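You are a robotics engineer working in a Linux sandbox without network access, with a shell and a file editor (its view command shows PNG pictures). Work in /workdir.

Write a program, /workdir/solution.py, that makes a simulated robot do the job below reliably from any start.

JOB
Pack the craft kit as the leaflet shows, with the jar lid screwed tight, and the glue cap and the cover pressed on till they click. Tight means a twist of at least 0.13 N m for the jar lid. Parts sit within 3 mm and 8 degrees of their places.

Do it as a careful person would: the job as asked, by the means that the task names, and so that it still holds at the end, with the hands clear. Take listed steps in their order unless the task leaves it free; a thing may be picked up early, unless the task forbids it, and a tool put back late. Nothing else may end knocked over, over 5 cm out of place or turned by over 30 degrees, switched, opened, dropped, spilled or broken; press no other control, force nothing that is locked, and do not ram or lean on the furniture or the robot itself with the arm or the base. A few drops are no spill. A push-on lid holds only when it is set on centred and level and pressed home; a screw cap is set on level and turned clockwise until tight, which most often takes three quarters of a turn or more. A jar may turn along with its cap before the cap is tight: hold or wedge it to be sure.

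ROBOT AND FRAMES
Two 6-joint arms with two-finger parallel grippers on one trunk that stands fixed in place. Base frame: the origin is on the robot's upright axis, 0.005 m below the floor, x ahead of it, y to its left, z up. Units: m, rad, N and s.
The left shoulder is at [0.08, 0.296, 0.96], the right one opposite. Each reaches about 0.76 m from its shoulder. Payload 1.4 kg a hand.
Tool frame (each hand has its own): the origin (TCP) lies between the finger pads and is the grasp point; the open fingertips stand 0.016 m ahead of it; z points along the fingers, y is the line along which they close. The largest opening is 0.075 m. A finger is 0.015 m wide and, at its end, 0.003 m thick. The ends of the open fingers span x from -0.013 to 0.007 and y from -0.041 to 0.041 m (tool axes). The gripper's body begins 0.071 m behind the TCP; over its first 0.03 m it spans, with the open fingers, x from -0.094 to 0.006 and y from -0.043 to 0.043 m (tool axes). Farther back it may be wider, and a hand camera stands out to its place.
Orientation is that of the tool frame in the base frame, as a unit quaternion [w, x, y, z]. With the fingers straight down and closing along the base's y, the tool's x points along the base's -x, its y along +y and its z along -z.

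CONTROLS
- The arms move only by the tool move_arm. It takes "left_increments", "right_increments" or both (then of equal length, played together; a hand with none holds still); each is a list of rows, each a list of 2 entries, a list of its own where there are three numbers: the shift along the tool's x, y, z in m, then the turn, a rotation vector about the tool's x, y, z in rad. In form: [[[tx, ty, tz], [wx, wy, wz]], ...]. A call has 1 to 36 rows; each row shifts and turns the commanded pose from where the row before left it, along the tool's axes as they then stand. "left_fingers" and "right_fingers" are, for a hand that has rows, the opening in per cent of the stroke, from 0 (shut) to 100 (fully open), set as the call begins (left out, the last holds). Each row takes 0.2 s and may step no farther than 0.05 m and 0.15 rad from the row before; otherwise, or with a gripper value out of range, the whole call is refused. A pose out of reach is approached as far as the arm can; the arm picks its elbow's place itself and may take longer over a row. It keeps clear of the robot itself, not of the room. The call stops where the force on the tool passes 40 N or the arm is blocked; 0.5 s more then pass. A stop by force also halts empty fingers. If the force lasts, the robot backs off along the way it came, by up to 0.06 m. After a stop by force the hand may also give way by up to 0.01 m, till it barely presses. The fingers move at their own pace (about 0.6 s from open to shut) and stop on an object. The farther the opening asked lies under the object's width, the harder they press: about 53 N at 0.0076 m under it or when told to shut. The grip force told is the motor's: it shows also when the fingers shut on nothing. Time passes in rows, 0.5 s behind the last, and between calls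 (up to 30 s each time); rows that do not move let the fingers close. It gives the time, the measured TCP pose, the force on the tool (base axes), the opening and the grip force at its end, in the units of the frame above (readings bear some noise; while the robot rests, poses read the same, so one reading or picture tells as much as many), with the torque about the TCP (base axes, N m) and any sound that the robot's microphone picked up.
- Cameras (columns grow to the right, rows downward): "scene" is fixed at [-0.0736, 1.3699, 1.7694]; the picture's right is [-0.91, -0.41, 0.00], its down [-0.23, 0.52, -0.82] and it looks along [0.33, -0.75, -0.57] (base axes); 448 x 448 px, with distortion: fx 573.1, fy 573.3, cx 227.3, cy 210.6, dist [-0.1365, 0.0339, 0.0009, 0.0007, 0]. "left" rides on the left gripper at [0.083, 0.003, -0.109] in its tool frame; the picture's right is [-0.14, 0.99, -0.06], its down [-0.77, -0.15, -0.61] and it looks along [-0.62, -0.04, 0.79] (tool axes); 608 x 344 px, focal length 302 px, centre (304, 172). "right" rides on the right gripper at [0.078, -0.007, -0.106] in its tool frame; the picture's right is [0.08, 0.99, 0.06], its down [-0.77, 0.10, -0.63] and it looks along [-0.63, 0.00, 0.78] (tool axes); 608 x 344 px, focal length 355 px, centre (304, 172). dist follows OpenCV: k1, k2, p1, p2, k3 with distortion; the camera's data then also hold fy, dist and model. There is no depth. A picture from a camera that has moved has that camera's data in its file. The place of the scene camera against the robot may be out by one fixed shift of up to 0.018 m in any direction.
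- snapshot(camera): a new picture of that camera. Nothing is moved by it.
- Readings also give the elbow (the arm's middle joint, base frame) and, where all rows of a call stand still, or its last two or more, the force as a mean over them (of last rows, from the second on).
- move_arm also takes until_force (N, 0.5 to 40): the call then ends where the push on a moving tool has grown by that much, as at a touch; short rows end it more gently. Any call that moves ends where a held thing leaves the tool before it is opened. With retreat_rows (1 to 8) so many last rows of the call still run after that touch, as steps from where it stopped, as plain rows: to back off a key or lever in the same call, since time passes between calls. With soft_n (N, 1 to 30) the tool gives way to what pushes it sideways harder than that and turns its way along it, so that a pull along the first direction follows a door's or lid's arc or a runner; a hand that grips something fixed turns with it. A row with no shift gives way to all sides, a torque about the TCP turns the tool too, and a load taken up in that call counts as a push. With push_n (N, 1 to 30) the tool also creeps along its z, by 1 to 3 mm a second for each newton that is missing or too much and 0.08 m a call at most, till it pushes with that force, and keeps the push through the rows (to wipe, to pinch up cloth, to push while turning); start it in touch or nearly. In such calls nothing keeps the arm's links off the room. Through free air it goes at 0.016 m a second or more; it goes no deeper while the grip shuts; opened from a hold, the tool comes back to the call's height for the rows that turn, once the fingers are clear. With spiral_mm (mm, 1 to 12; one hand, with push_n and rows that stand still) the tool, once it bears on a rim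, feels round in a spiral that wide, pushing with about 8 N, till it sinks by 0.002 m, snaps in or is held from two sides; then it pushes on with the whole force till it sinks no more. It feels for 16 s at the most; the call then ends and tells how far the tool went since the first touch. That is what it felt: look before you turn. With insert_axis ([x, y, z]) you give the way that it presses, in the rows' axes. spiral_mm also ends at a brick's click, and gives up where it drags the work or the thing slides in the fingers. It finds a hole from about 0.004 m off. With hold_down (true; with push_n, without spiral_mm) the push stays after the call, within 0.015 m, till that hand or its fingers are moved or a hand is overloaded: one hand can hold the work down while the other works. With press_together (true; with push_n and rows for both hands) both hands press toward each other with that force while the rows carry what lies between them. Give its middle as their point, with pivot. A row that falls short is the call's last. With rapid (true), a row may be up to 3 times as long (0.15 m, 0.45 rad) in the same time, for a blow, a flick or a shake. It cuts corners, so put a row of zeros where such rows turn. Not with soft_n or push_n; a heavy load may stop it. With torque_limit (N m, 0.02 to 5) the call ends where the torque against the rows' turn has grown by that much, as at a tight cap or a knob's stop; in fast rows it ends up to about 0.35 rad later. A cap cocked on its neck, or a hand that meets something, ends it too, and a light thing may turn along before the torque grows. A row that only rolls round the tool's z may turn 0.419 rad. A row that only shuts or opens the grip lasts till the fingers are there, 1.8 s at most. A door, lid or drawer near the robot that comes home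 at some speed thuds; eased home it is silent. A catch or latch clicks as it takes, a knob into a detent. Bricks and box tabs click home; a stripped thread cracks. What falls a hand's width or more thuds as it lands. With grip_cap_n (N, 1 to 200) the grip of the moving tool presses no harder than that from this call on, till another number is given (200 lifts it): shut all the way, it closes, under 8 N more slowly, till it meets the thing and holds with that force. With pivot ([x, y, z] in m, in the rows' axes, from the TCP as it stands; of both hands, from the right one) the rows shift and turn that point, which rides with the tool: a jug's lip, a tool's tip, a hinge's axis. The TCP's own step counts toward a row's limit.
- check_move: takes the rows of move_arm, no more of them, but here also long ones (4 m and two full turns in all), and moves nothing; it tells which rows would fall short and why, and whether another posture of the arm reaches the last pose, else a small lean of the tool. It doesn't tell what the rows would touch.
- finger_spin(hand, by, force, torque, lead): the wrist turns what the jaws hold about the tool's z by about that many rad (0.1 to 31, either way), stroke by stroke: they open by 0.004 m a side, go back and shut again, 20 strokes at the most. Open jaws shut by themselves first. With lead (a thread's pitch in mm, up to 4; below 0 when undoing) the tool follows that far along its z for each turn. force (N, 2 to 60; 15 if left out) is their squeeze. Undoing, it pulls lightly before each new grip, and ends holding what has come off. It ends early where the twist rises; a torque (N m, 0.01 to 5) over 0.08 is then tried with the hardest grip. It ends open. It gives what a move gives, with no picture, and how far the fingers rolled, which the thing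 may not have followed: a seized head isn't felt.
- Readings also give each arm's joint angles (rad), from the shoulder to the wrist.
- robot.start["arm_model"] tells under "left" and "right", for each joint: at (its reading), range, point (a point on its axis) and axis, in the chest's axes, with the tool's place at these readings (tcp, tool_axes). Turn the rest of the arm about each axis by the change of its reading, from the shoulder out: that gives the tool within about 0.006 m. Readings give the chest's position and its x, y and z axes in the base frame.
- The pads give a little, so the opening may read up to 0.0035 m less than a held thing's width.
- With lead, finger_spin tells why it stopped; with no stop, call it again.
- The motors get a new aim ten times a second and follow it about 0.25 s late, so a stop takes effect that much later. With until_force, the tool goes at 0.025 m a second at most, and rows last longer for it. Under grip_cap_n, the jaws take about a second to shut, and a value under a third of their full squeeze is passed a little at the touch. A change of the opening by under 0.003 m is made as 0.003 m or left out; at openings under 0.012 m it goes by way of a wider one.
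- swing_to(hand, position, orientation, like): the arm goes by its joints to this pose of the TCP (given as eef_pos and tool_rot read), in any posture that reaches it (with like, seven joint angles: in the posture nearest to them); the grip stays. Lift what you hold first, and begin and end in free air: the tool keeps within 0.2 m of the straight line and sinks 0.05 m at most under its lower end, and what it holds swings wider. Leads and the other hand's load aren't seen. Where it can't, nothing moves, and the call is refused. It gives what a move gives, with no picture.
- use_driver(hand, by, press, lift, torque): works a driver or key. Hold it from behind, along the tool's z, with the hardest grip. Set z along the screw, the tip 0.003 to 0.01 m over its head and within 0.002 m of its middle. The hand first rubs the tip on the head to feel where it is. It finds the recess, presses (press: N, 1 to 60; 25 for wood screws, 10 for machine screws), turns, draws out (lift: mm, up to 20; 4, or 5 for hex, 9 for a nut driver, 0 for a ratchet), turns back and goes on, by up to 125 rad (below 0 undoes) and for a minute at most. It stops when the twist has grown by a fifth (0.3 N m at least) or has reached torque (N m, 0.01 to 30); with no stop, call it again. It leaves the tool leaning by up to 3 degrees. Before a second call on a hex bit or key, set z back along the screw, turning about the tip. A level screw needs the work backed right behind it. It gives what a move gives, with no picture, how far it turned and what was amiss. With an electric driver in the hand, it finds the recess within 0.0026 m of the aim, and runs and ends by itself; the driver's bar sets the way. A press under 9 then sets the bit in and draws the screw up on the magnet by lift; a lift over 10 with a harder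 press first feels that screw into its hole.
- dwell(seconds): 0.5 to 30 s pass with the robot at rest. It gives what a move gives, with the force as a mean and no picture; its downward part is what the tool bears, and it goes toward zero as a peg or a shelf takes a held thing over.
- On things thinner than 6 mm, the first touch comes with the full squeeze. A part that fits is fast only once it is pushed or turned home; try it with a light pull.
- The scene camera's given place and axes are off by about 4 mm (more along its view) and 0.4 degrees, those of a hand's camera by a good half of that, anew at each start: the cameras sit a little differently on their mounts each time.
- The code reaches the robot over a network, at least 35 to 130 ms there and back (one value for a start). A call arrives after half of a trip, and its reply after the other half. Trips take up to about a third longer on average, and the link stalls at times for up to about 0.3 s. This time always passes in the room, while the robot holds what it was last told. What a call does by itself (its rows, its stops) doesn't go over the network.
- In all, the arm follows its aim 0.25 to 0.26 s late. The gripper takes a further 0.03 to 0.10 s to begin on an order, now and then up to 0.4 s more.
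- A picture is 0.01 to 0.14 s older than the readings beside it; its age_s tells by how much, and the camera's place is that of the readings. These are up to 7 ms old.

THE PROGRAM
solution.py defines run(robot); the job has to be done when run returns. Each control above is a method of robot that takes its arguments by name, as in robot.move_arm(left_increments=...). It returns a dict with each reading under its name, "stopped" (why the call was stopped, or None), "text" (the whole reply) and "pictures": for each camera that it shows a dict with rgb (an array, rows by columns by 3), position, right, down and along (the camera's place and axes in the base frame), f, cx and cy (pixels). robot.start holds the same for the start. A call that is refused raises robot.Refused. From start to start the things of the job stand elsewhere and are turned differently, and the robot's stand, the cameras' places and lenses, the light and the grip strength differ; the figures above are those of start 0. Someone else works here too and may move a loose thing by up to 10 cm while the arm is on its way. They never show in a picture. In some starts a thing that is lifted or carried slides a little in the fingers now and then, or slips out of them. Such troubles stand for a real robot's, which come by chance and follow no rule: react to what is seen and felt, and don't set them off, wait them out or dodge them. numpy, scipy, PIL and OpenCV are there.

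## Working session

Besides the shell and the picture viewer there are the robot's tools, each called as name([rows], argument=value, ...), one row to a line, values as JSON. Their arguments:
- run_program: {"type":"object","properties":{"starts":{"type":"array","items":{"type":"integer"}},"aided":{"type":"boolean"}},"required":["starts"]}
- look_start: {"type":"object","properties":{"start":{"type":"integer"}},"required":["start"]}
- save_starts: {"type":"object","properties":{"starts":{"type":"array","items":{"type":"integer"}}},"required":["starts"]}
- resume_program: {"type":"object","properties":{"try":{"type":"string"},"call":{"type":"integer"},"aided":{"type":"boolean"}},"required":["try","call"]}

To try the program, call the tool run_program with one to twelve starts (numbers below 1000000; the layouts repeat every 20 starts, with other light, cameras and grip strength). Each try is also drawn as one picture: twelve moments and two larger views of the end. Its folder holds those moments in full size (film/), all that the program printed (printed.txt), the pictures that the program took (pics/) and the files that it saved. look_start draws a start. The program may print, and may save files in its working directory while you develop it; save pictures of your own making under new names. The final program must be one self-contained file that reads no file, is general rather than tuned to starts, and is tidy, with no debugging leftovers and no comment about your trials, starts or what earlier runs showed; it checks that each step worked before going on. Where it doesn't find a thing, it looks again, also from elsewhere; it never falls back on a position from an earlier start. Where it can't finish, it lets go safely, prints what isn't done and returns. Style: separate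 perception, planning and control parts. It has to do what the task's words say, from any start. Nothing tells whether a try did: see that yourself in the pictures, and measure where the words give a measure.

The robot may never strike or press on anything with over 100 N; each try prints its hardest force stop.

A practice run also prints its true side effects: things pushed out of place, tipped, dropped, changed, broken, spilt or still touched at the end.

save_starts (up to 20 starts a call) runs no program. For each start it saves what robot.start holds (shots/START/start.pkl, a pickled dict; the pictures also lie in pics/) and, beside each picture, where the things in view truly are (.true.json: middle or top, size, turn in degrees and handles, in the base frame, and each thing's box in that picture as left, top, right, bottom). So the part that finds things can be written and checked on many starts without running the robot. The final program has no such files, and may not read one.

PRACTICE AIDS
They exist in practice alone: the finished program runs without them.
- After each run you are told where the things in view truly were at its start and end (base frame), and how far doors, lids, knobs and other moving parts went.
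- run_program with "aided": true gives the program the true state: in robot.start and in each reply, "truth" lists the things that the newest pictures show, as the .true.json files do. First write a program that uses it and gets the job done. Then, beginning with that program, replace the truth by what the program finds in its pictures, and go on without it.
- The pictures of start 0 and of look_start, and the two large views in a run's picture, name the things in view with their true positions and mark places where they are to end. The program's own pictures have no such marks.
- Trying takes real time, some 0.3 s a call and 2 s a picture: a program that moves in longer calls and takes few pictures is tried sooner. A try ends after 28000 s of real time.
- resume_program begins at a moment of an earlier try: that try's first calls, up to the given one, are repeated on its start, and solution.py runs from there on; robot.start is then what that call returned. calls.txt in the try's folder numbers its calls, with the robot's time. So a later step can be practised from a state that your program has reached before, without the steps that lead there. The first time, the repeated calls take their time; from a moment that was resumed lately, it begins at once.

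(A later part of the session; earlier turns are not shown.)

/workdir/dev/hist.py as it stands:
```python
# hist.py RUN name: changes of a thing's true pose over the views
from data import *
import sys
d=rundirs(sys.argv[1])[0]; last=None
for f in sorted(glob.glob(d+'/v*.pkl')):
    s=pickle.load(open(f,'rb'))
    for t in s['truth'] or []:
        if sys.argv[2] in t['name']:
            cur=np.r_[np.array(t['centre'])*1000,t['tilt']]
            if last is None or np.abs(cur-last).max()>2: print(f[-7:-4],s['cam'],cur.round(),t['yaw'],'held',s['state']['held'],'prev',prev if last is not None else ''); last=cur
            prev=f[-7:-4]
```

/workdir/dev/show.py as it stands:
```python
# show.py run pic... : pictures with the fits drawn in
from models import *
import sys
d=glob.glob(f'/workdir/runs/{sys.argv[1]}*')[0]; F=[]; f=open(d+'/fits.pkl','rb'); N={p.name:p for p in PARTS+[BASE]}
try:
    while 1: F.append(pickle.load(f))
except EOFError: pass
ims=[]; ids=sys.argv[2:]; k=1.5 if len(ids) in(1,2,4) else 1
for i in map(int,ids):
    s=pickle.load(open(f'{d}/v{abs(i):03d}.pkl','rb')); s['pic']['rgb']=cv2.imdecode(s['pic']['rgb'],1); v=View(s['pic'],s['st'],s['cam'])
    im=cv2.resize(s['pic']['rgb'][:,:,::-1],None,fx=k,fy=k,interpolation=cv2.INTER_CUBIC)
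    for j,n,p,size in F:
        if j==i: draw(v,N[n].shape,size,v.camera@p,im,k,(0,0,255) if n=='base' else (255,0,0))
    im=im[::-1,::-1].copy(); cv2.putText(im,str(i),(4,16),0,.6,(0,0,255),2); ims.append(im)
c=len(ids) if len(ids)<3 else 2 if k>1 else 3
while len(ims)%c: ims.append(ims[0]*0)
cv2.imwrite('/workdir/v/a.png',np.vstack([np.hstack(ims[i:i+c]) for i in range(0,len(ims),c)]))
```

run_program(starts=[101,104,105,108,109,110], aided=true)

```text
start 101: the program ran to its end; ended at 967 s after 662 calls; force stops 0; side effects: none; picture: runs/025_start101/film.png
truly, at the start (base frame, m): kit base middle [0.67, 0.086, 0.75], turned 104.0 degrees; chalk pastel middle [0.457, 0.024, 0.737], turned -156.0 degrees; chalk pastel middle [0.414, -0.068, 0.737], turned -64.0 degrees; chalk pastel middle [0.431, 0.273, 0.737], turned 19.0 degrees; chalk pastel middle [0.641, 0.495, 0.737], turned 26.0 degrees; glue bottle middle [0.596, 0.356, 0.759], turned -99.0 degrees; glitter jar middle [0.58, 0.266, 0.751], turned 36.0 degrees; yarn spool middle [0.401, 0.384, 0.75], turned -160.0 degrees; sticker roll middle [0.504, 0.316, 0.74], turned 36.0 degrees; stamp block middle [0.457, 0.208, 0.743], turned 38.0 degrees; bottle cap middle [0.442, 0.106, 0.74], turned -85.0 degrees; jar lid middle [0.383, -0.127, 0.736], turned -29.0 degrees; kit cover middle [0.582, -0.214, 0.778], turned 106.0 degrees
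truly, at the end (base frame, m): kit base middle [0.446, 0.027, 0.75], turned 89.0 degrees; chalk pastel middle [0.469, -0.059, 0.747], turned 89.0 degrees; chalk pastel middle [0.469, -0.028, 0.747], turned -91.0 degrees; chalk pastel middle [0.469, 0.003, 0.747], turned 89.0 degrees; chalk pastel middle [0.47, 0.034, 0.747], turned 89.0 degrees; glue bottle middle [0.407, -0.052, 0.768], turned -158.0 degrees; glitter jar middle [0.408, 0.008, 0.76], turned -44.0 degrees; yarn spool middle [0.408, 0.066, 0.766], turned 148.0 degrees; sticker roll middle [0.447, 0.106, 0.756], turned 14.0 degrees; stamp block middle [0.484, 0.069, 0.753], turned -1.0 degrees; bottle cap middle [0.407, -0.052, 0.792], turned -107.0 degrees; jar lid middle [0.408, 0.008, 0.778], turned -5.0 degrees; kit cover middle [0.446, 0.027, 0.783], turned 89.0 degrees
the yellow chalk has moved
the yellow chalk isn't where it was
the base has moved
the lid sits cocked

start 104: the program ran to its end; ended at 830 s after 526 calls; force stops 0; side effects: none; picture: runs/025_start104/film.png
truly, at the start (base frame, m): kit base middle [0.612, 0.111, 0.765], turned 10.0 degrees; chalk pastel middle [0.658, 0.359, 0.753], turned -168.0 degrees; chalk pastel middle [0.521, 0.261, 0.753], turned 99.0 degrees; chalk pastel middle [0.431, 0.079, 0.753], turned -91.0 degrees; chalk pastel middle [0.395, 0.152, 0.753], turned 123.0 degrees; glue bottle middle [0.597, 0.229, 0.774], turned -161.0 degrees; glitter jar middle [0.436, 0.26, 0.766], turned -138.0 degrees; yarn spool middle [0.56, -0.446, 0.766], turned -168.0 degrees; sticker roll middle [0.414, -0.141, 0.755], turned 144.0 degrees; stamp block middle [0.465, 0.362, 0.759], turned -171.0 degrees; bottle cap middle [0.446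, 0.181, 0.755], turned -48.0 degrees; jar lid middle [0.512, -0.159, 0.751], turned 85.0 degrees; kit cover middle [0.631, -0.258, 0.794], turned -62.0 degrees; saturn ball middle [0.537, 0.561, 0.775], turned -88.0 degrees
truly, at the end (base frame, m): kit base middle [0.436, 0.027, 0.765], turned -1.0 degrees; chalk pastel middle [0.349, 0.005, 0.763], turned 179.0 degrees; chalk pastel middle [0.381, 0.005, 0.763], turned -1.0 degrees; chalk pastel middle [0.412, 0.004, 0.763], turned 179.0 degrees; chalk pastel middle [0.443, 0.003, 0.763], turned -1.0 degrees; glue bottle middle [0.357, 0.066, 0.784], turned 176.0 degrees; glitter jar middle [0.417, 0.066, 0.776], turned 167.0 degrees; yarn spool middle [0.474, 0.065, 0.782], turned -135.0 degrees; sticker roll middle [0.516, 0.026, 0.772], turned 176.0 degrees; stamp block middle [0.479, -0.011, 0.768], turned 179.0 degrees; bottle cap middle [0.446, 0.181, 0.755], turned -48.0 degrees; jar lid middle [0.512, -0.159, 0.751], turned 85.0 degrees; kit cover middle [0.631, -0.258, 0.794], turned -62.0 degrees
the glitter jar isn't where it was
the glitter jar isn't where it was
the glitter jar has slipped out
the glitter jar doesn't show
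the glitter jar doesn't show

start 105: the program ran to its end; ended at 776 s after 505 calls; force stops 0; side effects: none; picture: runs/025_start105/film.png
truly, at the start (base frame, m): kit base middle [0.503, -0.013, 0.752], turned -167.0 degrees; chalk pastel middle [0.327, 0.002, 0.74], turned 116.0 degrees; chalk pastel middle [0.429, -0.195, 0.74], turned -124.0 degrees; chalk pastel middle [0.343, 0.072, 0.74], turned -122.0 degrees; chalk pastel middle [0.299, 0.201, 0.74], turned 121.0 degrees; glue bottle middle [0.387, 0.363, 0.761], turned 113.0 degrees; glitter jar middle [0.646, -0.13, 0.753], turned 131.0 degrees; yarn spool middle [0.627, 0.141, 0.752], turned 134.0 degrees; sticker roll middle [0.533, 0.372, 0.742], turned -45.0 degrees; stamp block middle [0.422, 0.1, 0.745], turned 132.0 degrees; bottle cap middle [0.531, -0.225, 0.742], turned -46.0 degrees; jar lid middle [0.497, -0.134, 0.738], turned -4.0 degrees; kit cover middle [0.602, -0.323, 0.781], turned -137.0 degrees
truly, at the end (base frame, m): kit base middle [0.406, -0.032, 0.752], turned -166.0 degrees; chalk pastel middle [0.485, 0.012, 0.749], turned 14.0 degrees; chalk pastel middle [0.454, 0.005, 0.749], turned 14.0 degrees; chalk pastel middle [0.424, -0.003, 0.749], turned -166.0 degrees; chalk pastel middle [0.393, -0.01, 0.749], turned 14.0 degrees; glue bottle middle [0.494, -0.05, 0.771], turned 67.0 degrees; glitter jar middle [0.436, -0.064, 0.763], turned -88.0 degrees; yarn spool middle [0.378, -0.079, 0.769], turned 64.0 degrees; sticker roll middle [0.328, -0.05, 0.758], turned -134.0 degrees; stamp block middle [0.355, -0.006, 0.755], turned -166.0 degrees; bottle cap middle [0.494, -0.05, 0.795], turned -112.0 degrees; jar lid middle [0.436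, -0.064, 0.781], turned -50.0 degrees; kit cover middle [0.406, -0.032, 0.786], turned -167.0 degrees
the lid sits cocked

start 108: the program ran to its end; ended at 782 s after 492 calls; force stops 0; side effects: none; picture: runs/025_start108/film.png
truly, at the start (base frame, m): kit base middle [0.503, -0.023, 0.757], turned 168.0 degrees; chalk pastel middle [0.306, 0.157, 0.744], turned -162.0 degrees; chalk pastel middle [0.567, 0.191, 0.744], turned -142.0 degrees; chalk pastel middle [0.407, -0.262, 0.744], turned -117.0 degrees; chalk pastel middle [0.468, 0.386, 0.744], turned -4.0 degrees; glue bottle middle [0.479, 0.139, 0.767], turned -164.0 degrees; glitter jar middle [0.319, -0.105, 0.758], turned -11.0 degrees; yarn spool middle [0.572, 0.082, 0.758], turned 97.0 degrees; sticker roll middle [0.668, 0.281, 0.747], turned 55.0 degrees; stamp block middle [0.309, 0.048, 0.75], turned -71.0 degrees; bottle cap middle [0.4, -0.306, 0.747], turned -30.0 degrees; jar lid middle [0.632, 0.2, 0.742], turned -96.0 degrees; kit cover middle [0.596, -0.358, 0.788], turned 131.0 degrees; venus ball middle [0.395, 0.639, 0.762], turned -116.0 degrees; saturn ball middle [0.459, 0.648, 0.766], turned -122.0 degrees; neptune ball middle [0.372, 0.715, 0.765], turned -61.0 degrees
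truly, at the end (base frame, m): kit base middle [0.44, -0.02, 0.757], turned 155.0 degrees; chalk pastel middle [0.534, -0.036, 0.754], turned 155.0 degrees; chalk pastel middle [0.504, -0.021, 0.754], turned 154.0 degrees; chalk pastel middle [0.475, -0.008, 0.754], turned -25.0 degrees; chalk pastel middle [0.445, 0.006, 0.754], turned 155.0 degrees; glue bottle middle [0.499, -0.092, 0.777], turned 170.0 degrees; glitter jar middle [0.442, -0.066, 0.768], turned -3.0 degrees; yarn spool middle [0.387, -0.039, 0.775], turned 87.0 degrees; sticker roll middle [0.365, 0.016, 0.764], turned 19.0 degrees; stamp block middle [0.416, 0.034, 0.76], turned -25.0 degrees; bottle cap middle [0.499, -0.092, 0.802], turned -126.0 degrees; jar lid middle [0.442, -0.066, 0.788], turned 147.0 degrees; kit cover middle [0.44, -0.02, 0.793], turned 155.0 degrees
the yellow chalk has moved

start 109: the program ran to its end; ended at 960 s after 600 calls; force stops 0; side effects: none; picture: runs/025_start109/film.png
truly, at the start (base frame, m): kit base middle [0.566, 0.092, 0.755], turned -93.0 degrees; chalk pastel middle [0.46, -0.1, 0.742], turned -180.0 degrees; chalk pastel middle [0.509, 0.262, 0.742], turned 179.0 degrees; chalk pastel middle [0.35, -0.044, 0.742], turned -72.0 degrees; chalk pastel middle [0.703, 0.172, 0.742], turned -157.0 degrees; glue bottle middle [0.458, 0.108, 0.764], turned -84.0 degrees; glitter jar middle [0.475, 0.315, 0.756], turned 70.0 degrees; yarn spool middle [0.452, 0.198, 0.755], turned -25.0 degrees; sticker roll middle [0.692, 0.349, 0.745], turned 176.0 degrees; stamp block middle [0.437, -0.017, 0.748], turned 172.0 degrees; bottle cap middle [0.371, 0.459, 0.745], turned 105.0 degrees; jar lid middle [0.593, 0.482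, 0.74], turned -100.0 degrees; kit cover middle [0.605, -0.267, 0.785], turned 137.0 degrees; venus ball middle [0.376, 0.731, 0.76], turned -51.0 degrees; saturn ball middle [0.435, 0.71, 0.764], turned -67.0 degrees; neptune ball middle [0.343, 0.783, 0.763], turned -48.0 degrees
truly, at the end (base frame, m): kit base middle [0.382, 0.054, 0.755], turned -92.0 degrees; chalk pastel middle [0.36, 0.144, 0.752], turned -92.0 degrees; chalk pastel middle [0.359, 0.112, 0.752], turned 88.0 degrees; chalk pastel middle [0.358, 0.08, 0.752], turned -92.0 degrees; chalk pastel middle [0.357, 0.047, 0.752], turned -92.0 degrees; glue bottle middle [0.423, 0.136, 0.774], turned -95.0 degrees; glitter jar middle [0.421, 0.075, 0.766], turned 11.0 degrees; yarn spool middle [0.42, 0.014, 0.772], turned -34.0 degrees; sticker roll middle [0.378, -0.027, 0.761], turned 78.0 degrees; stamp block middle [0.342, 0.011, 0.758], turned -92.0 degrees; bottle cap middle [0.423, 0.136, 0.799], turned 84.0 degrees; jar lid middle [0.421, 0.075, 0.785], turned 120.0 degrees; kit cover middle [0.382, 0.054, 0.79], turned -92.0 degrees

start 110: the program ran to its end; ended at 927 s after 577 calls; force stops 0; side effects: none; picture: runs/025_start110/film.png
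truly, at the start (base frame, m): kit base middle [0.517, -0.05, 0.762], turned -91.0 degrees; chalk pastel middle [0.369, -0.134, 0.75], turned 132.0 degrees; chalk pastel middle [0.333, -0.265, 0.75], turned -46.0 degrees; chalk pastel middle [0.486, 0.182, 0.75], turned 173.0 degrees; chalk pastel middle [0.635, -0.148, 0.75], turned -28.0 degrees; glue bottle middle [0.386, -0.432, 0.772], turned 36.0 degrees; glitter jar middle [0.646, -0.056, 0.763], turned -103.0 degrees; yarn spool middle [0.406, 0.261, 0.763], turned -49.0 degrees; sticker roll middle [0.357, -0.062, 0.752], turned 43.0 degrees; stamp block middle [0.417, 0.079, 0.756], turned 46.0 degrees; bottle cap middle [0.431, -0.273, 0.752], turned 143.0 degrees; jar lid middle [0.343, 0.035, 0.748], turned 124.0 degrees; kit cover middle [0.623, -0.411, 0.792], turned -122.0 degrees
truly, at the end (base frame, m): kit base middle [0.378, -0.072, 0.762], turned -91.0 degrees; chalk pastel middle [0.355, 0.017, 0.76], turned 89.0 degrees; chalk pastel middle [0.355, -0.015, 0.76], turned -91.0 degrees; chalk pastel middle [0.354, -0.047, 0.76], turned 89.0 degrees; chalk pastel middle [0.353, -0.079, 0.76], turned -91.0 degrees; glue bottle middle [0.419, 0.009, 0.781], turned 65.0 degrees; glitter jar middle [0.416, -0.052, 0.773], turned -134.0 degrees; yarn spool middle [0.416, -0.111, 0.779], turned -72.0 degrees; sticker roll middle [0.374, -0.152, 0.769], turned -65.0 degrees; stamp block middle [0.339, -0.115, 0.765], turned -1.0 degrees; bottle cap middle [0.419, 0.009, 0.806], turned 136.0 degrees; jar lid middle [0.416, -0.052, 0.792], turned -144.0 degrees; kit cover middle [0.378, -0.072, 0.797], turned -92.0 degrees; venus ball middle [0.453, 0.546, 0.768], turned -85.0 degrees
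the grey chalk has moved
```

```bash
cd /workdir && W=130 dev/summ 025; cat > dev/ctx <<'E'
#!/bin/bash
# ctx RUN_startN from,to [parts-regex to keep among fits]
sed -n "$2p" /workdir/runs/$1/log.txt | awk -v k="${3:-base}" '/^    fit/{if($0!~k)next; key=$2$3; if(key==last){n++; if(n>1)next}else n=0; last=key} / pic [0-9]+$/{next} /seated|dep /{next} 1' | sed -E 's/ +/ /g; s/\{.until_force.: 22\}/uf/' | cut -c1-${W:-130}
E
chmod +x dev/ctx; dev/ctx 025_start104 '/MOVE.*glitter/,/show/' 'glitter' | head -70
```

```text
== 025_start101 moves 25 gauges 83 sunk 16
49:SETBACK the yellow chalk has moved
250:SETBACK the yellow chalk isn't where it was
586:SETBACK the base has moved
1164:SETBACK the lid sits cocked
1381: DOUBT pink chalk None TRUE [-0.2 -0.3] z[ 0.5 14.5] tilt0 yaw0.0
1455:END [] cpu93
== 025_start104 moves 14 gauges 29 sunk 8
634:SETBACK the glitter jar isn't where it was
689:SETBACK the glitter jar isn't where it was
756:SETBACK the glitter jar has slipped out
842:SETBACK the glitter jar doesn't show 12
925:SETBACK the glitter jar doesn't show 12
927:END ['glitter jar', 'glue cap', 'jar lid', 'cover'] cpu125
== 025_start105 moves 21 gauges 49 sunk 13
846:SETBACK the lid sits cocked
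1014: DOUBT orange chalk None TRUE [ 0.4 -0.6] z[ 0.4 14.4] tilt0 yaw180.0
1015: DOUBT yellow chalk None TRUE [-0.2 -0.1] z[ 0.4 14.4] tilt0 yaw179.0
1098:END [] cpu83
== 025_start108 moves 19 gauges 61 sunk 12
147:SETBACK the yellow chalk has moved
947: DOUBT stamp None TRUE [-0.2  1. ] z[ 0. 27.] tilt0 yaw-180.0
951: DOUBT sticker roll None TRUE [-0.5  0.1] z[ 0.1 20.1] tilt0 yaw-136.0
960: DOUBT stamp None TRUE [-0.2  1. ] z[ 0. 27.] tilt0 yaw-180.0
1047:END [] cpu75
== 025_start109 moves 27 gauges 50 sunk 12
1192: DOUBT orange chalk None TRUE [ 0.9 -0.7] z[ 0.2 14.2] tilt0 yaw0.0
1206: DOUBT spool None TRUE [-0.6  0.2] z[-0.6 41.4] tilt0 yaw58.0
1287:END [] cpu87
== 025_start110 moves 25 gauges 45 sunk 12
387:SETBACK the grey chalk has moved
1105: DOUBT orange chalk None TRUE [0.3 0.6] z[-0.7 14.3] tilt0 yaw180.0
1107: DOUBT yellow chalk None TRUE [0.5 0.1] z[-0.7 14.3] tilt0 yaw0.0
1199:END [] cpu98
MOVE @274 glitter jar seat left lean0 w36 cost0.0 [441.7 247.9] [416.1 55.5] cpu64
 #275 move l n10 t413.4 [431.5 259.9 815.5] F [-0.2 0.6 1.8] Mz 0.03 o 0.0486 
 fit 95 glitter jar q0.49 c0.64 sh1.00 n207 [ 0.7 0.8 0.7 0.1 -0.1 0. ]
 #277 move l n2 t414.7 [432.6 260.7 807.1] F [-3.7 0.8 0.1] Mz 0.03 o 0.0486 
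 fit 96 glitter jar q0.49 c0.52 sh1.00 n208 [ 0.1 0.9 0.1 0.1 -0.1 -0. ]
SETBACK the glitter jar isn't where it was
 #279 move l n2 t415.9 [432.6 260.7 807.1] F [-3.7 0.2 1.3] Mz 0.05 o 0.0486 
 #280 move l n8 t418.1 [432.3 260.8 845.8] F [-0.1 0.3 -1.9] Mz 0.04 o 0.0486 
 #281 move l n11 t421.1 [339.6 209.6 936. ] F [-3.6 0.7 -1.3] Mz 0.03 o 0.003 
 FIND {'glitter jar': None}
 #283 move l n11 t424.4 [410. 183.8 936.1] F [-2.7 1.3 -0.8] Mz -0.06 o 0.003 
 FIND {'glitter jar': None}
 #285 move l n20 t429.4 [341.5 318.7 936.7] F [-2.6 0.1 -1.4] Mz 0.05 o 0.003 
 FIND {'glitter jar': None}
 #287 move l n10 t432.8 [309.8 268.2 976.7] F [2.6 0.5 1.5] Mz -0.01 o 0.003 
 #289 move l n8 t435.1 [224. 221.6 975.8] F [2. 0.1 1.3] Mz -0.04 o 0.003 
 #291 move l n11 t437.9 [317.8 199.9 977.6] F [-1.9 0.9 -1.5] Mz -0.04 o 0.003 
 #293 move l n9 t440.4 [382.8 234.5 976.8] F [2. 0.7 0.6] Mz 0.0 o 0.003 
 #295 move l n7 t442.4 [457.9 170.1 978.8] F [-0.6 0. 0.5] Mz 0.02 o 0.003 
 #297 move l n9 t444.9 [408.3 -24.9 978.3] F [-4.4 3.8 -2.5] Mz -0.03 o 0.003 
 #299 move l n9 t447.3 [456.5 171.7 975.2] F [ 3.5 -1.2 0.7] Mz 0.04 o 0.003 
 #301 move l n12 t450.4 [382.2 12. 947.1] F [-4.1 3.4 -1.9] Mz 0.04 o 0.003 
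 #303 move l n12 t453.4 [ 244.2 269.6 1037.4] F [ 1.4 -1.1 -0.1] Mz 0.04 o 0.0201 
 #304 move r n8 t455.7 [ 310.3 -268.2 977.2] F [-1.5 0. 0.2] Mz 0.0 o 0.0046 
 #306 move r n8 t457.9 [ 223.3 -220.7 976.6] F [ 0.4 0. -0.6] Mz 0.0 o 0.0046 
 #308 move r n11 t460.8 [ 320. -201.9 977.1] F [-2.8 -0.3 -1.2] Mz 0.03 o 0.0046 
 #310 move r n9 t463.2 [ 379.9 -231.2 976.9] F [-2.6 0.3 -0.9] Mz 0.03 o 0.0046 
 #312 move r n7 t465.3 [ 459.2 -171.5 977.2] F [-3.7 -0.7 -0.2] Mz -0.02 o 0.0046 
 #314 move r n9 t467.7 [415.1 29. 979.3] F [ 0.1 0.4 -0.2] Mz -0.01 o 0.0046 
 #316 move r n9 t470.2 [ 450.4 -174.8 978.7] F [3. 0. 0.5] Mz -0.02 o 0.0046 
 #318 move r n12 t473.2 [381.3 -12.8 947.1] F [-3.8 -2.8 -1.7] Mz -0.02 o 0.0046 
 FIND {'glitter jar': [442.0, 247.0]}
MOVE @319 glitter jar seat left lean0 w36 cost0.1 [442.2 247.3] [416.6 55.2] cpu75
 #320 move r n12 t483.3 [ 247.5 -271.9 1040.6] F [1.6 0.1 1.8] Mz -0.01 o 0.0198 
 #321 move l n12 t486.3 [433.1 260.5 818.1] F [-3.1 0.4 0.2] Mz -0.04 o 0.049 
 fit 116 glitter jar q0.48 c0.51 sh1.00 n207 [ 0.3 2.2 -0.1 0. -0.1 0. ]
SETBACK the glitter jar isn't where it was
 #323 move l n2 t487.5 [433.1 260.5 818.1] F [-3.9 -0.4 0.5] Mz -0.03 o 0.049 
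 #324 move l n8 t489.7 [433.8 260. 857.2] F [ 0.1 0.5 -1.5] Mz -0.01 o 0.049 
 #325 move l n7 t492.1 [339.8 208.6 936. ] F [2.4 0.6 1.2] Mz -0.05 o 0.0163 
 FIND {'glitter jar': None}
 #327 move l n11 t495.3 [410.7 184.1 935.8] F [-2.5 0. -0.8] Mz -0.02 o 0.0046 
 FIND {'glitter jar': None}
 #329 move l n20 t500.3 [340.8 319.5 936.9] F [2.2 0.2 1.3] Mz 0.03 o 0.0046 
 FIND {'glitter jar': None}
 #331 move l n7 t503.1 [ 270.5 299.3 1002.9] F [2.7 0.1 1.1] Mz -0.03 o 0.0046 
 #333 move l n8 t505.3 [ 192.5 266. 1002.4] F [-1.2 1. -1.2] Mz 0.01 o 0.0046 
 #335 move l n12 t508.4 [ 259.6 234.8 1002.7] F [-0.3 -0.5 -0.7] Mz -0.04 o 0.0046 
 #337 move l n9 t510.8 [ 312.3 250.1 1004. ] F [ 0.2 -0.5 0.8] Mz -0.02 o 0.0046 
 #339 move l n9 t513.5 [ 396.1 177.7 1002.4] F [-2.5 2. -1.7] Mz 0.0 o 0.0046 
 #341 move l n8 t515.8 [ 353.3 15.3 1003. ] F [-4. 3.4 -2.1] Mz 0.0 o 0.0046 
 #343 move l n10 t518.5 [ 396.6 203.9 1003.4] F [ 2.9 -1.5 1.6] Mz 0.04 o 0.0046 
 #345 move l n12 t521.5 [359.4 67.1 970.9] F [-2.9 2.1 -2.1] Mz 0.0 o 0.0046 
 #347 move l n11 t524.4 [ 245. 271.9 1041.4] F [ 0.2 1.2 -0.5] Mz -0.03 o 0.0205 
 #348 move r n7 t526.9 [ 270.3 -301.5 1003.7] F [ 1.3 -0.4 0.4] Mz -0.03 o 0.0034 
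 #350 move r n8 t529.2 [ 191.3 -263.5 1001.8] F [1.9 0.4 0.3] Mz -0.02 o 0.0034 
 #352 move r n11 t532.0 [ 261.3 -235.7 1003.5] F [-2.2 -0.3 -2.4] Mz 0.03 o 0.0034 
 #354 move r n9 t534.5 [ 312. -249.5 1003.9] F [-0.8 0.2 -1.2] Mz 0.01 o 0.0034 
 #356 move r n9 t536.9 [ 398.3 -178.1 1003.7] F [-4.4 0.2 -2.2] Mz 0.0 o 0.0034 
 #358 move r n8 t539.1 [ 354.8 -11.2 1001.4] F [1.5 1.1 0.7] Mz 0.01 o 0.0034 
 #360 move r n10 t541.8 [ 395.6 -208.3 1004.4] F [3.9 0.6 1.7] Mz -0.03 o 0.0034 
 #362 move r n12 t544.9 [357.9 -65.6 974.6] F [-3.4 -1.9 -1.5] Mz -0.02 o 0.0034 
 FIND {'glitter jar': [442.0, 250.0]}
MOVE @363 glitter jar seat left lean0 w36 cost0.1 [442.3 249.8] [416.7 55.1] cpu86
 #364 move r n11 t555.6 [ 245.6 -270.7 1041.5] F [1.8 0.7 1.8] Mz 0.04 o 0.0201 
 #365 move l n12 t558.6 [432.1 264.3 815.4] F [-0.8 1. 0.3] Mz 0.05 o 0.0494 
 fit 136 glitter jar q0.53 c0.81 sh1.00 n207 [ 0.1 -2.8 -0.7 -0. -0.1 0. ]
 #367 move l n2 t559.8 [433.7 262.3 806.4] F [-2.9 0.5 1.1] Mz 0.0 o 0.0494 
 fit 137 glitter jar q0.53 c0.75 sh1.00 n209 [ 0.2 0. -0.7 -0. -0.1 0. ]
 #369 move l n11 t562.9 [434.7 261.7 771.4] F [0.4 0. 1.4] Mz -0.03 o 0.0494 uf 
```

```bash
cd /workdir && dev/ctx 025_start104 '/#369/,/#382/' 'glitter'; cd dev; python hist.py 025_start104 glitter; grep -n "pic 139\|pic 140" ../runs/025_start104/log.txt; python show.py 025_start104 -96 -97 -138 -139 -140 96
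```

```text
 #369 move l n11 t562.9 [434.7 261.7 771.4] F [0.4 0. 1.4] Mz -0.03 o 0.0494 uf 
 #370 move l n3 t564.0 [433.3 261.6 771.4] F [ 3.2 -0.8 -1.7] Mz -0.01 o 0.0494 uf 
 #371 move l n3 t566.1 [433.5 261. 773.2] F [-0.4 0.3 0.2] Mz -0.01 o 0.0331 {'grip_cap_n': 25} 
 fit 138 glitter jar q0.50 c0.23 sh0.57 n122 [-0.4 0.6 0.8 -0. -0. 0. ]
 fit 138 glitter jar q0.50 c0.23 sh0.57 n122 [-0. 0. 0.1 -0. -0. 0. ]
 #373 move l n7 t568.9 [434.4 260.8 796.7] F [-0.4 -0.6 -2.3] Mz -0.01 o 0.0281 
 #374 move l n12 t571.9 [414.6 69.2 812.1] F [ 1.6 -1.1 4.9] Mz 0.02 o 0.0281 
SETBACK the glitter jar has slipped out
 #375 move l n2 t573.9 [414.4 68.8 812.6] F [-0.4 0.5 0. ] Mz -0.01 o 0.049 
 #376 move l n8 t576.1 [415.1 71.7 849.3] F [ 0.9 -1.4 -2. ] Mz 0.03 o 0.049 
 #377 move l n16 t579.9 [ 246.3 270.9 1043.1] F [ 1.9 -0.7 0.7] Mz -0.02 o 0.0201 
 #378 move r n15 t583.5 [374.6 85.3 935.5] F [-4.6 -4.2 -1.8] Mz 0.05 o 0.0046 
 FIND {'glitter jar': None}
 #380 move r n11 t586.8 [355.8 51.7 936.3] F [-3.9 -4.7 -1.6] Mz -0.04 o 0.0046 
 FIND {'glitter jar': None}
 #382 move r n25 t593.0 [436.3 27.6 938.1] F [-5.8 -6. -1.8] Mz 0.01 o 0.0046 
001 left [436. 260. 766.   0.] -138.0 held None prev 
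139 right [417.  66. 776.   0.] 167.0 held None prev 138
761:  #379 pic 139
765:  #381 pic 140
```

View /workdir/v/a.png

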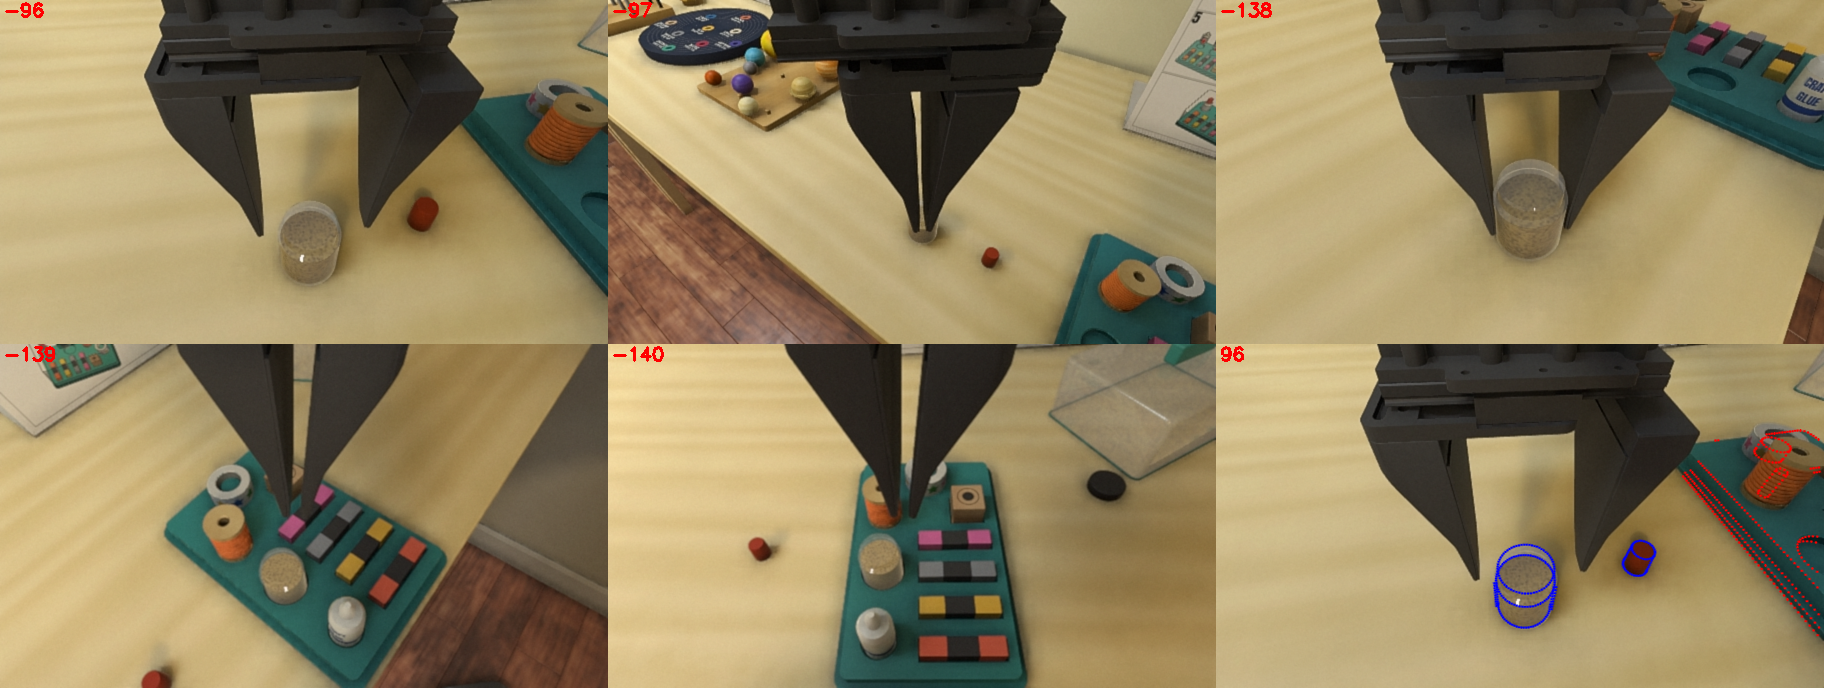

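```bash
cd /workdir && wc -l src/*.py && cat src/s0_common.py && cat src/s1_shapes.py
```

```text
   162 src/s0_common.py
   120 src/s1_shapes.py
   130 src/s1b_kit.py
   183 src/s2_track.py
   103 src/s3_calib.py
   325 src/s4_find.py
   460 src/s5_plan.py
   472 src/s6_control.py
  1955 total
"""Packs the craft kit: parts into the base, cap and lid on, cover on."""
import collections
import functools
import itertools
from typing import NamedTuple

import cv2
import numpy as np
from scipy.spatial import ConvexHull

# ======================================================================================
# Geometry
# ======================================================================================

MM = 0.001
UP = np.array([0.0, 0.0, 1.0])
HANDS = ("left", "right")
FULL_OPENING = 0.075
TIP = 0.016


def rot(vector):
    return cv2.Rodrigues(np.array(vector, float))[0]


def rotvec(matrix):
    sine = np.array([matrix[2, 1] - matrix[1, 2], matrix[0, 2] - matrix[2, 0], matrix[1, 0] - matrix[0, 1]]) / 2
    return unit(sine) * np.arctan2(norm(sine), (np.trace(matrix[:3, :3]) - 1) / 2)


def frame(origin=(0, 0, 0), axes=np.eye(3)):
    pose = np.eye(4)
    pose[:3, :3], pose[:3, 3] = axes, origin
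    return pose


def upright(x, y, z, yaw=0.0):
    return frame((x, y, z), rot(UP * yaw))


def inverse(pose):
    return frame(-pose[:3, 3] @ pose[:3, :3], pose[:3, :3].T)


def apply(pose, points):
    return np.asarray(points) @ pose[:3, :3].T + pose[:3, 3]


def shifted(pose, shift):
    return frame(pose[:3, 3] + shift, pose[:3, :3])


def nudged(pose, twist):
    """The pose after a shift and a turn about its own origin, both in outer axes."""
    return frame(pose[:3, 3] + twist[:3], rot(twist[3:]) @ pose[:3, :3])


def twist_between(start, end):
    return np.r_[end[:3, 3] - start[:3, 3], rotvec(end[:3, :3] @ start[:3, :3].T)]


def yaw_of(pose):
    return np.arctan2(pose[1, 0], pose[0, 0])


def level(pose):
    return upright(*pose[:3, 3], yaw_of(pose))


def tilt_of(pose):
    return np.arccos(np.clip(pose[2, 2], -1, 1))


def wrap(angle, period=2 * np.pi):
    return (angle + period / 2) % period - period / 2


def norm(vectors):
    return np.linalg.norm(vectors, axis=-1)


def unit(vectors):
    return vectors / (norm(vectors)[..., None] + 1e-12)


def outline_distance(x, y, length, width, radius):
    """Signed distance to a rectangle with round corners that lies about the origin."""
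    a, b = np.abs(x) - length / 2 + radius, np.abs(y) - width / 2 + radius
    return np.hypot(np.maximum(a, 0), np.maximum(b, 0)) + np.minimum(np.maximum(a, b), 0) - radius


def tool_reading(readings, hand):
    w, *vector = readings[hand + "_tool_rot"]
    vector = np.array(vector)
    return frame(readings[hand + "_eef_pos"], rot(unit(vector) * 2 * np.arctan2(norm(vector), w)))


# ======================================================================================
# Arm kinematics. Joints: yaw, shoulder, elbow, wrist pitch, wrist side, roll.
# ======================================================================================

INWARD = {"left": -1, "right": 1}
ROOT = {hand: np.array([0.06, -0.3 * INWARD[hand], 0.96]) for hand in HANDS}
SHOULDER, UPPER_ARM, FOREARM, WRIST, HAND, TCP_OFFSET, ELBOW_ZERO = 0.02, 0.264, 0.2522, 0.0739, 0.1664, 0.044, 0.24
JOINT_LIMITS = np.array([[-1.6, -1.2, 0.12, -1.52, -1.45, -2.03], [1.6, 2.0, 2.7, 1.52, 1.45, 2.03]])
JOINT_STIFFNESS = np.array([250, 380, 300, 25, 20, 9])


def turns(axis, angles):
    """Rotation matrices about the x, y or z axis (0, 1, 2) for an array of angles."""
    i, j = (axis + 1) % 3, (axis + 2) % 3
    result = np.zeros(np.shape(angles) + (3, 3))
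    result[..., axis, axis] = 1
    result[..., i, i] = result[..., j, j] = np.cos(angles)
    result[..., j, i], result[..., i, j] = np.sin(angles), -np.sin(angles)
    return result


def frames(origins, axes):
    poses = np.zeros(axes.shape[:-2] + (4, 4))
    poses[..., :3, :3], poses[..., :3, 3], poses[..., 3, 3] = axes, origins, 1
    return poses


def forward(hand, joints):
    """Tool poses, and the places of shoulder, elbow and both wrist joints, for an array of postures."""
    yaw, shoulder, elbow, pitch, side, roll = np.moveaxis(joints, -1, 0)
    heading, pitch = turns(2, yaw), shoulder + elbow + ELBOW_ZERO + pitch
    chain = [ROOT[hand] + SHOULDER * heading[..., 0]]
    for length, angle in ((UPPER_ARM, shoulder), (FOREARM, shoulder + elbow), (WRIST, pitch)):
        chain.append(chain[-1] + length * (heading @ turns(1, angle))[..., 2])
    axes = heading @ turns(1, pitch) @ turns(0, -side) @ turns(2, roll)
    return frames(chain[-1] + axes @ [TCP_OFFSET, 0, HAND], axes), np.stack(chain, -2)


def limited(joints, least_elbow=JOINT_LIMITS[0, 2]):
    """The nearest postures within the joints' limits; an arm that is too straight draws back along its length."""
    bend = np.maximum(least_elbow - joints[..., 2:3], 0)
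    return np.clip(joints + bend * [0, -0.5, 1, -0.5, 0, 0], *JOINT_LIMITS)


def give(hand, joints):
    """How far each joint's aim has to lie beyond its reading for the tool to press straight down with 1 N."""
    heights = forward(hand, joints[..., None, :] + 1e-4 * np.eye(7, 6))[0][..., 2, 3]
    return (heights[..., 6:] - heights[..., :6]) / 1e-4 / JOINT_STIFFNESS


def backward(hand, poses):
    """Postures for an array of tool poses; out of reach the elbow comes out straight."""
    wrist = poses[..., :3, 3] - poses[..., :3, :3] @ [TCP_OFFSET, 0, HAND] - ROOT[hand]
    yaw = np.arctan2(wrist[..., 1], wrist[..., 0])
    axes = turns(2, -yaw) @ poses[..., :3, :3]
    side = np.arcsin(np.clip(axes[..., 1, 2], -1, 1))
    pitch = np.arctan2(axes[..., 0, 2], axes[..., 2, 2]) % (2 * np.pi)
    out, up = norm(wrist[..., :2]) - SHOULDER - WRIST * np.sin(pitch), wrist[..., 2] - WRIST * np.cos(pitch)
    elbow = np.arccos(np.clip((out**2 + up**2 - UPPER_ARM**2 - FOREARM**2) / (2 * UPPER_ARM * FOREARM), -1, 1))
    shoulder = np.arctan2(out, up) - np.arctan2(FOREARM * np.sin(elbow), UPPER_ARM + FOREARM * np.cos(elbow))
    rest = turns(0, side) @ turns(1, -pitch) @ axes
    roll = np.arctan2(rest[..., 1, 0], rest[..., 0, 0])
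    return np.stack([yaw, shoulder, elbow, pitch - shoulder - elbow - ELBOW_ZERO, side, roll], -1)


# ======================================================================================
# The kit (nominal sizes in mm; one common scale is measured at run time)
# ======================================================================================


# How the colour changes toward the inside of an edge (r, g, b), and whether it is a thin line rather than a step.
ANY, DARKER, LIGHTER, DARK_LINE = (0, 0, 0, 0), (-0.6, -0.6, -0.5, 0), (0.6, 0.6, 0.5, 0), (-0.6, -0.6, -0.5, 1)
REDDER, LESS_RED, GOLDEN, TEAL_LINE = (1, -1, -0.5, 0), (-1, 1, 0.5, 0), (1.2, 0.3, -2, 0), (-2, 1.2, 0.5, 1)


class Shape:
    """Edges of a rigid thing, with a height map that tells which of them it hides itself.

    An outline is (length, width, corner radius). Each row of marks is a point, a tangent and a contrast.
    """

    def __init__(self, outline, height, step=1.5):
        self.outline, self.height, self.step, self.cell = np.array(outline, float), height, step, step / 6
        self.marks, self.cones = np.zeros((0, 10)), []
        self.grid = np.meshgrid(*(np.arange(-s / 2 - 2, s / 2 + 2, self.cell) for s in outline[:2]),
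                                indexing="ij", sparse=True)
        self.heights = np.full((self.grid[0].size, self.grid[1].size), -1e3, np.float32)
        self.rim = self._outline(*outline, min(outline[1] / 5, 12))[0]
        self.hull = np.vstack([self.rim, self.rim + UP * height])

    @staticmethod
    def _outline(length, width, radius, step):
        points, tangents = [], []
        for side, (a, b) in enumerate([(length / 2, width / 2), (width / 2, length / 2)] * 2):
            y = (_spread(2 * (b - radius), step) - 0.5) * 2 * (b - radius)
            t = _spread(radius * np.pi / 2, step) * np.pi / 2
            arc = np.c_[a + radius * (np.cos(t) - 1), b + radius * (np.sin(t) - 1), 0 * t]
            turn = rot(UP * side * np.pi / 2).T
            points += [np.c_[a + 0 * y, y, 0 * y] @ turn, arc @ turn]
            tangents += [np.c_[0 * y, 1 + 0 * y, 0 * y] @ turn, np.c_[-np.sin(t), np.cos(t), 0 * t] @ turn]
        return np.vstack(points), np.vstack(tangents)

    def _distance(self, outline, at):
        return outline_distance(self.grid[0] - at[0], self.grid[1] - at[1], *outline)

    def lines(self, *corners):
        for a, b in itertools.pairwise(np.array(corners, float)):
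            self.marks = np.vstack([self.marks, _line(a, b, _spread(norm(b - a), self.step), ANY)])
        return self

    def loops(self, outline, *levels, at=(0, 0), contrast=ANY):
        points, tangents = self._outline(*outline, self.step)
        for z in levels:
            self.marks = np.vstack([self.marks, np.c_[points + [*at, z], tangents, [contrast] * len(points)]])
        return self

    def block(self, outline, low, high):
        self.heights[(self._distance(outline, (0, 0)) < -self.cell) & (self.heights < high)] = high
        if not outline[2]:
            for x, y in itertools.product((-outline[0] / 2, outline[0] / 2), (-outline[1] / 2, outline[1] / 2)):
                self.lines((x, y, low), (x, y, high))
        return self.loops(outline, low, high)

    def cone(self, r_low, low, r_high, high, at=(0, 0), contrast=ANY, opaque=True):
        self.cones.append((np.array(at, float), r_low, low, r_high, high, contrast))
        depth = -self._distance(disc(r_low), at) - self.cell
        top = low + (high - low) * np.minimum(depth / max(r_low - r_high, 1e-6), 1)
        self.heights = np.where((depth > 0) & opaque, np.maximum(top, self.heights), self.heights)
        return self

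    def pocket(self, outline, floor, rim, at=(0, 0)):
        distance = self._distance(outline, at)
        self.heights = np.where(distance < self.cell, floor - 1, np.minimum(self.heights, rim + distance / 2))
        return self.loops(outline, floor, rim, at=at)

    def edges(self, eye):
        """Marks of the edges and silhouettes that show from this eye point."""
        marks = [self.marks]
        for at, r_low, low, r_high, high, contrast in self.cones:
            away = eye[:2] - at
            cosine = (r_low + (r_high - r_low) * (eye[2] - low) / (high - low)) / (norm(away) + 1e-9)
            for side in (-1, 1) if abs(cosine) < 0.95 else ():
                out = rot(UP * side * np.arccos(cosine))[:2, :2] @ unit(away)
                a, b = (np.r_[at + r_low * out, low], np.r_[at + r_high * out, high])[::side]
                marks.append(_line(a, b, _spread(norm(np.cross(b - a, unit(eye - a))), self.step), contrast))
        marks = np.vstack(marks)
        return marks[self.shows(marks[:, :3], eye)]

    def shows(self, points, eye):
        steps = np.r_[0.7, 1.4, np.arange(2, 14), np.arange(14, 60, 3)]
        rays = points[:, None] + unit(eye - points)[:, None] * steps[:, None]
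        i, j = (np.clip((rays[..., k] - self.grid[k].flat[0]) / self.cell + 0.5, 0, self.heights.shape[k] - 1)
                for k in (0, 1))
        return ((rays[..., 2] > self.heights[i.astype(int), j.astype(int)]) | (rays[..., 2] < 0)).all(1)


class Group:
    """Shapes that stand together and hide each other. A member is (shape, place, stride); stride 0 only hides."""

    def __init__(self, members):
        self.members = members

    def edges(self, eye):
        marks = np.vstack([shape.edges(eye - at)[::stride] + np.r_[at, np.zeros(7)]
                           for shape, at, stride in self.members if stride])
        for shape, at, _ in self.members:
            near = outline_distance(*(marks[:, :2] - at[:2]).T, *shape.outline) < 2 * shape.height
            near[near] = ~shape.shows(marks[near, :3] - at, eye - at)
            marks = marks[~near]
        return marks


def _spread(length, step):
    count = round(length / step)
    return (np.arange(count) + 0.5) / max(count, 1)


def _line(a, b, places, contrast):
    return np.r_[a, unit(b - a), contrast] + places[:, None] * np.r_[b - a, np.zeros(7)]


def disc(radius):
    return 2 * radius, 2 * radius, radius
```

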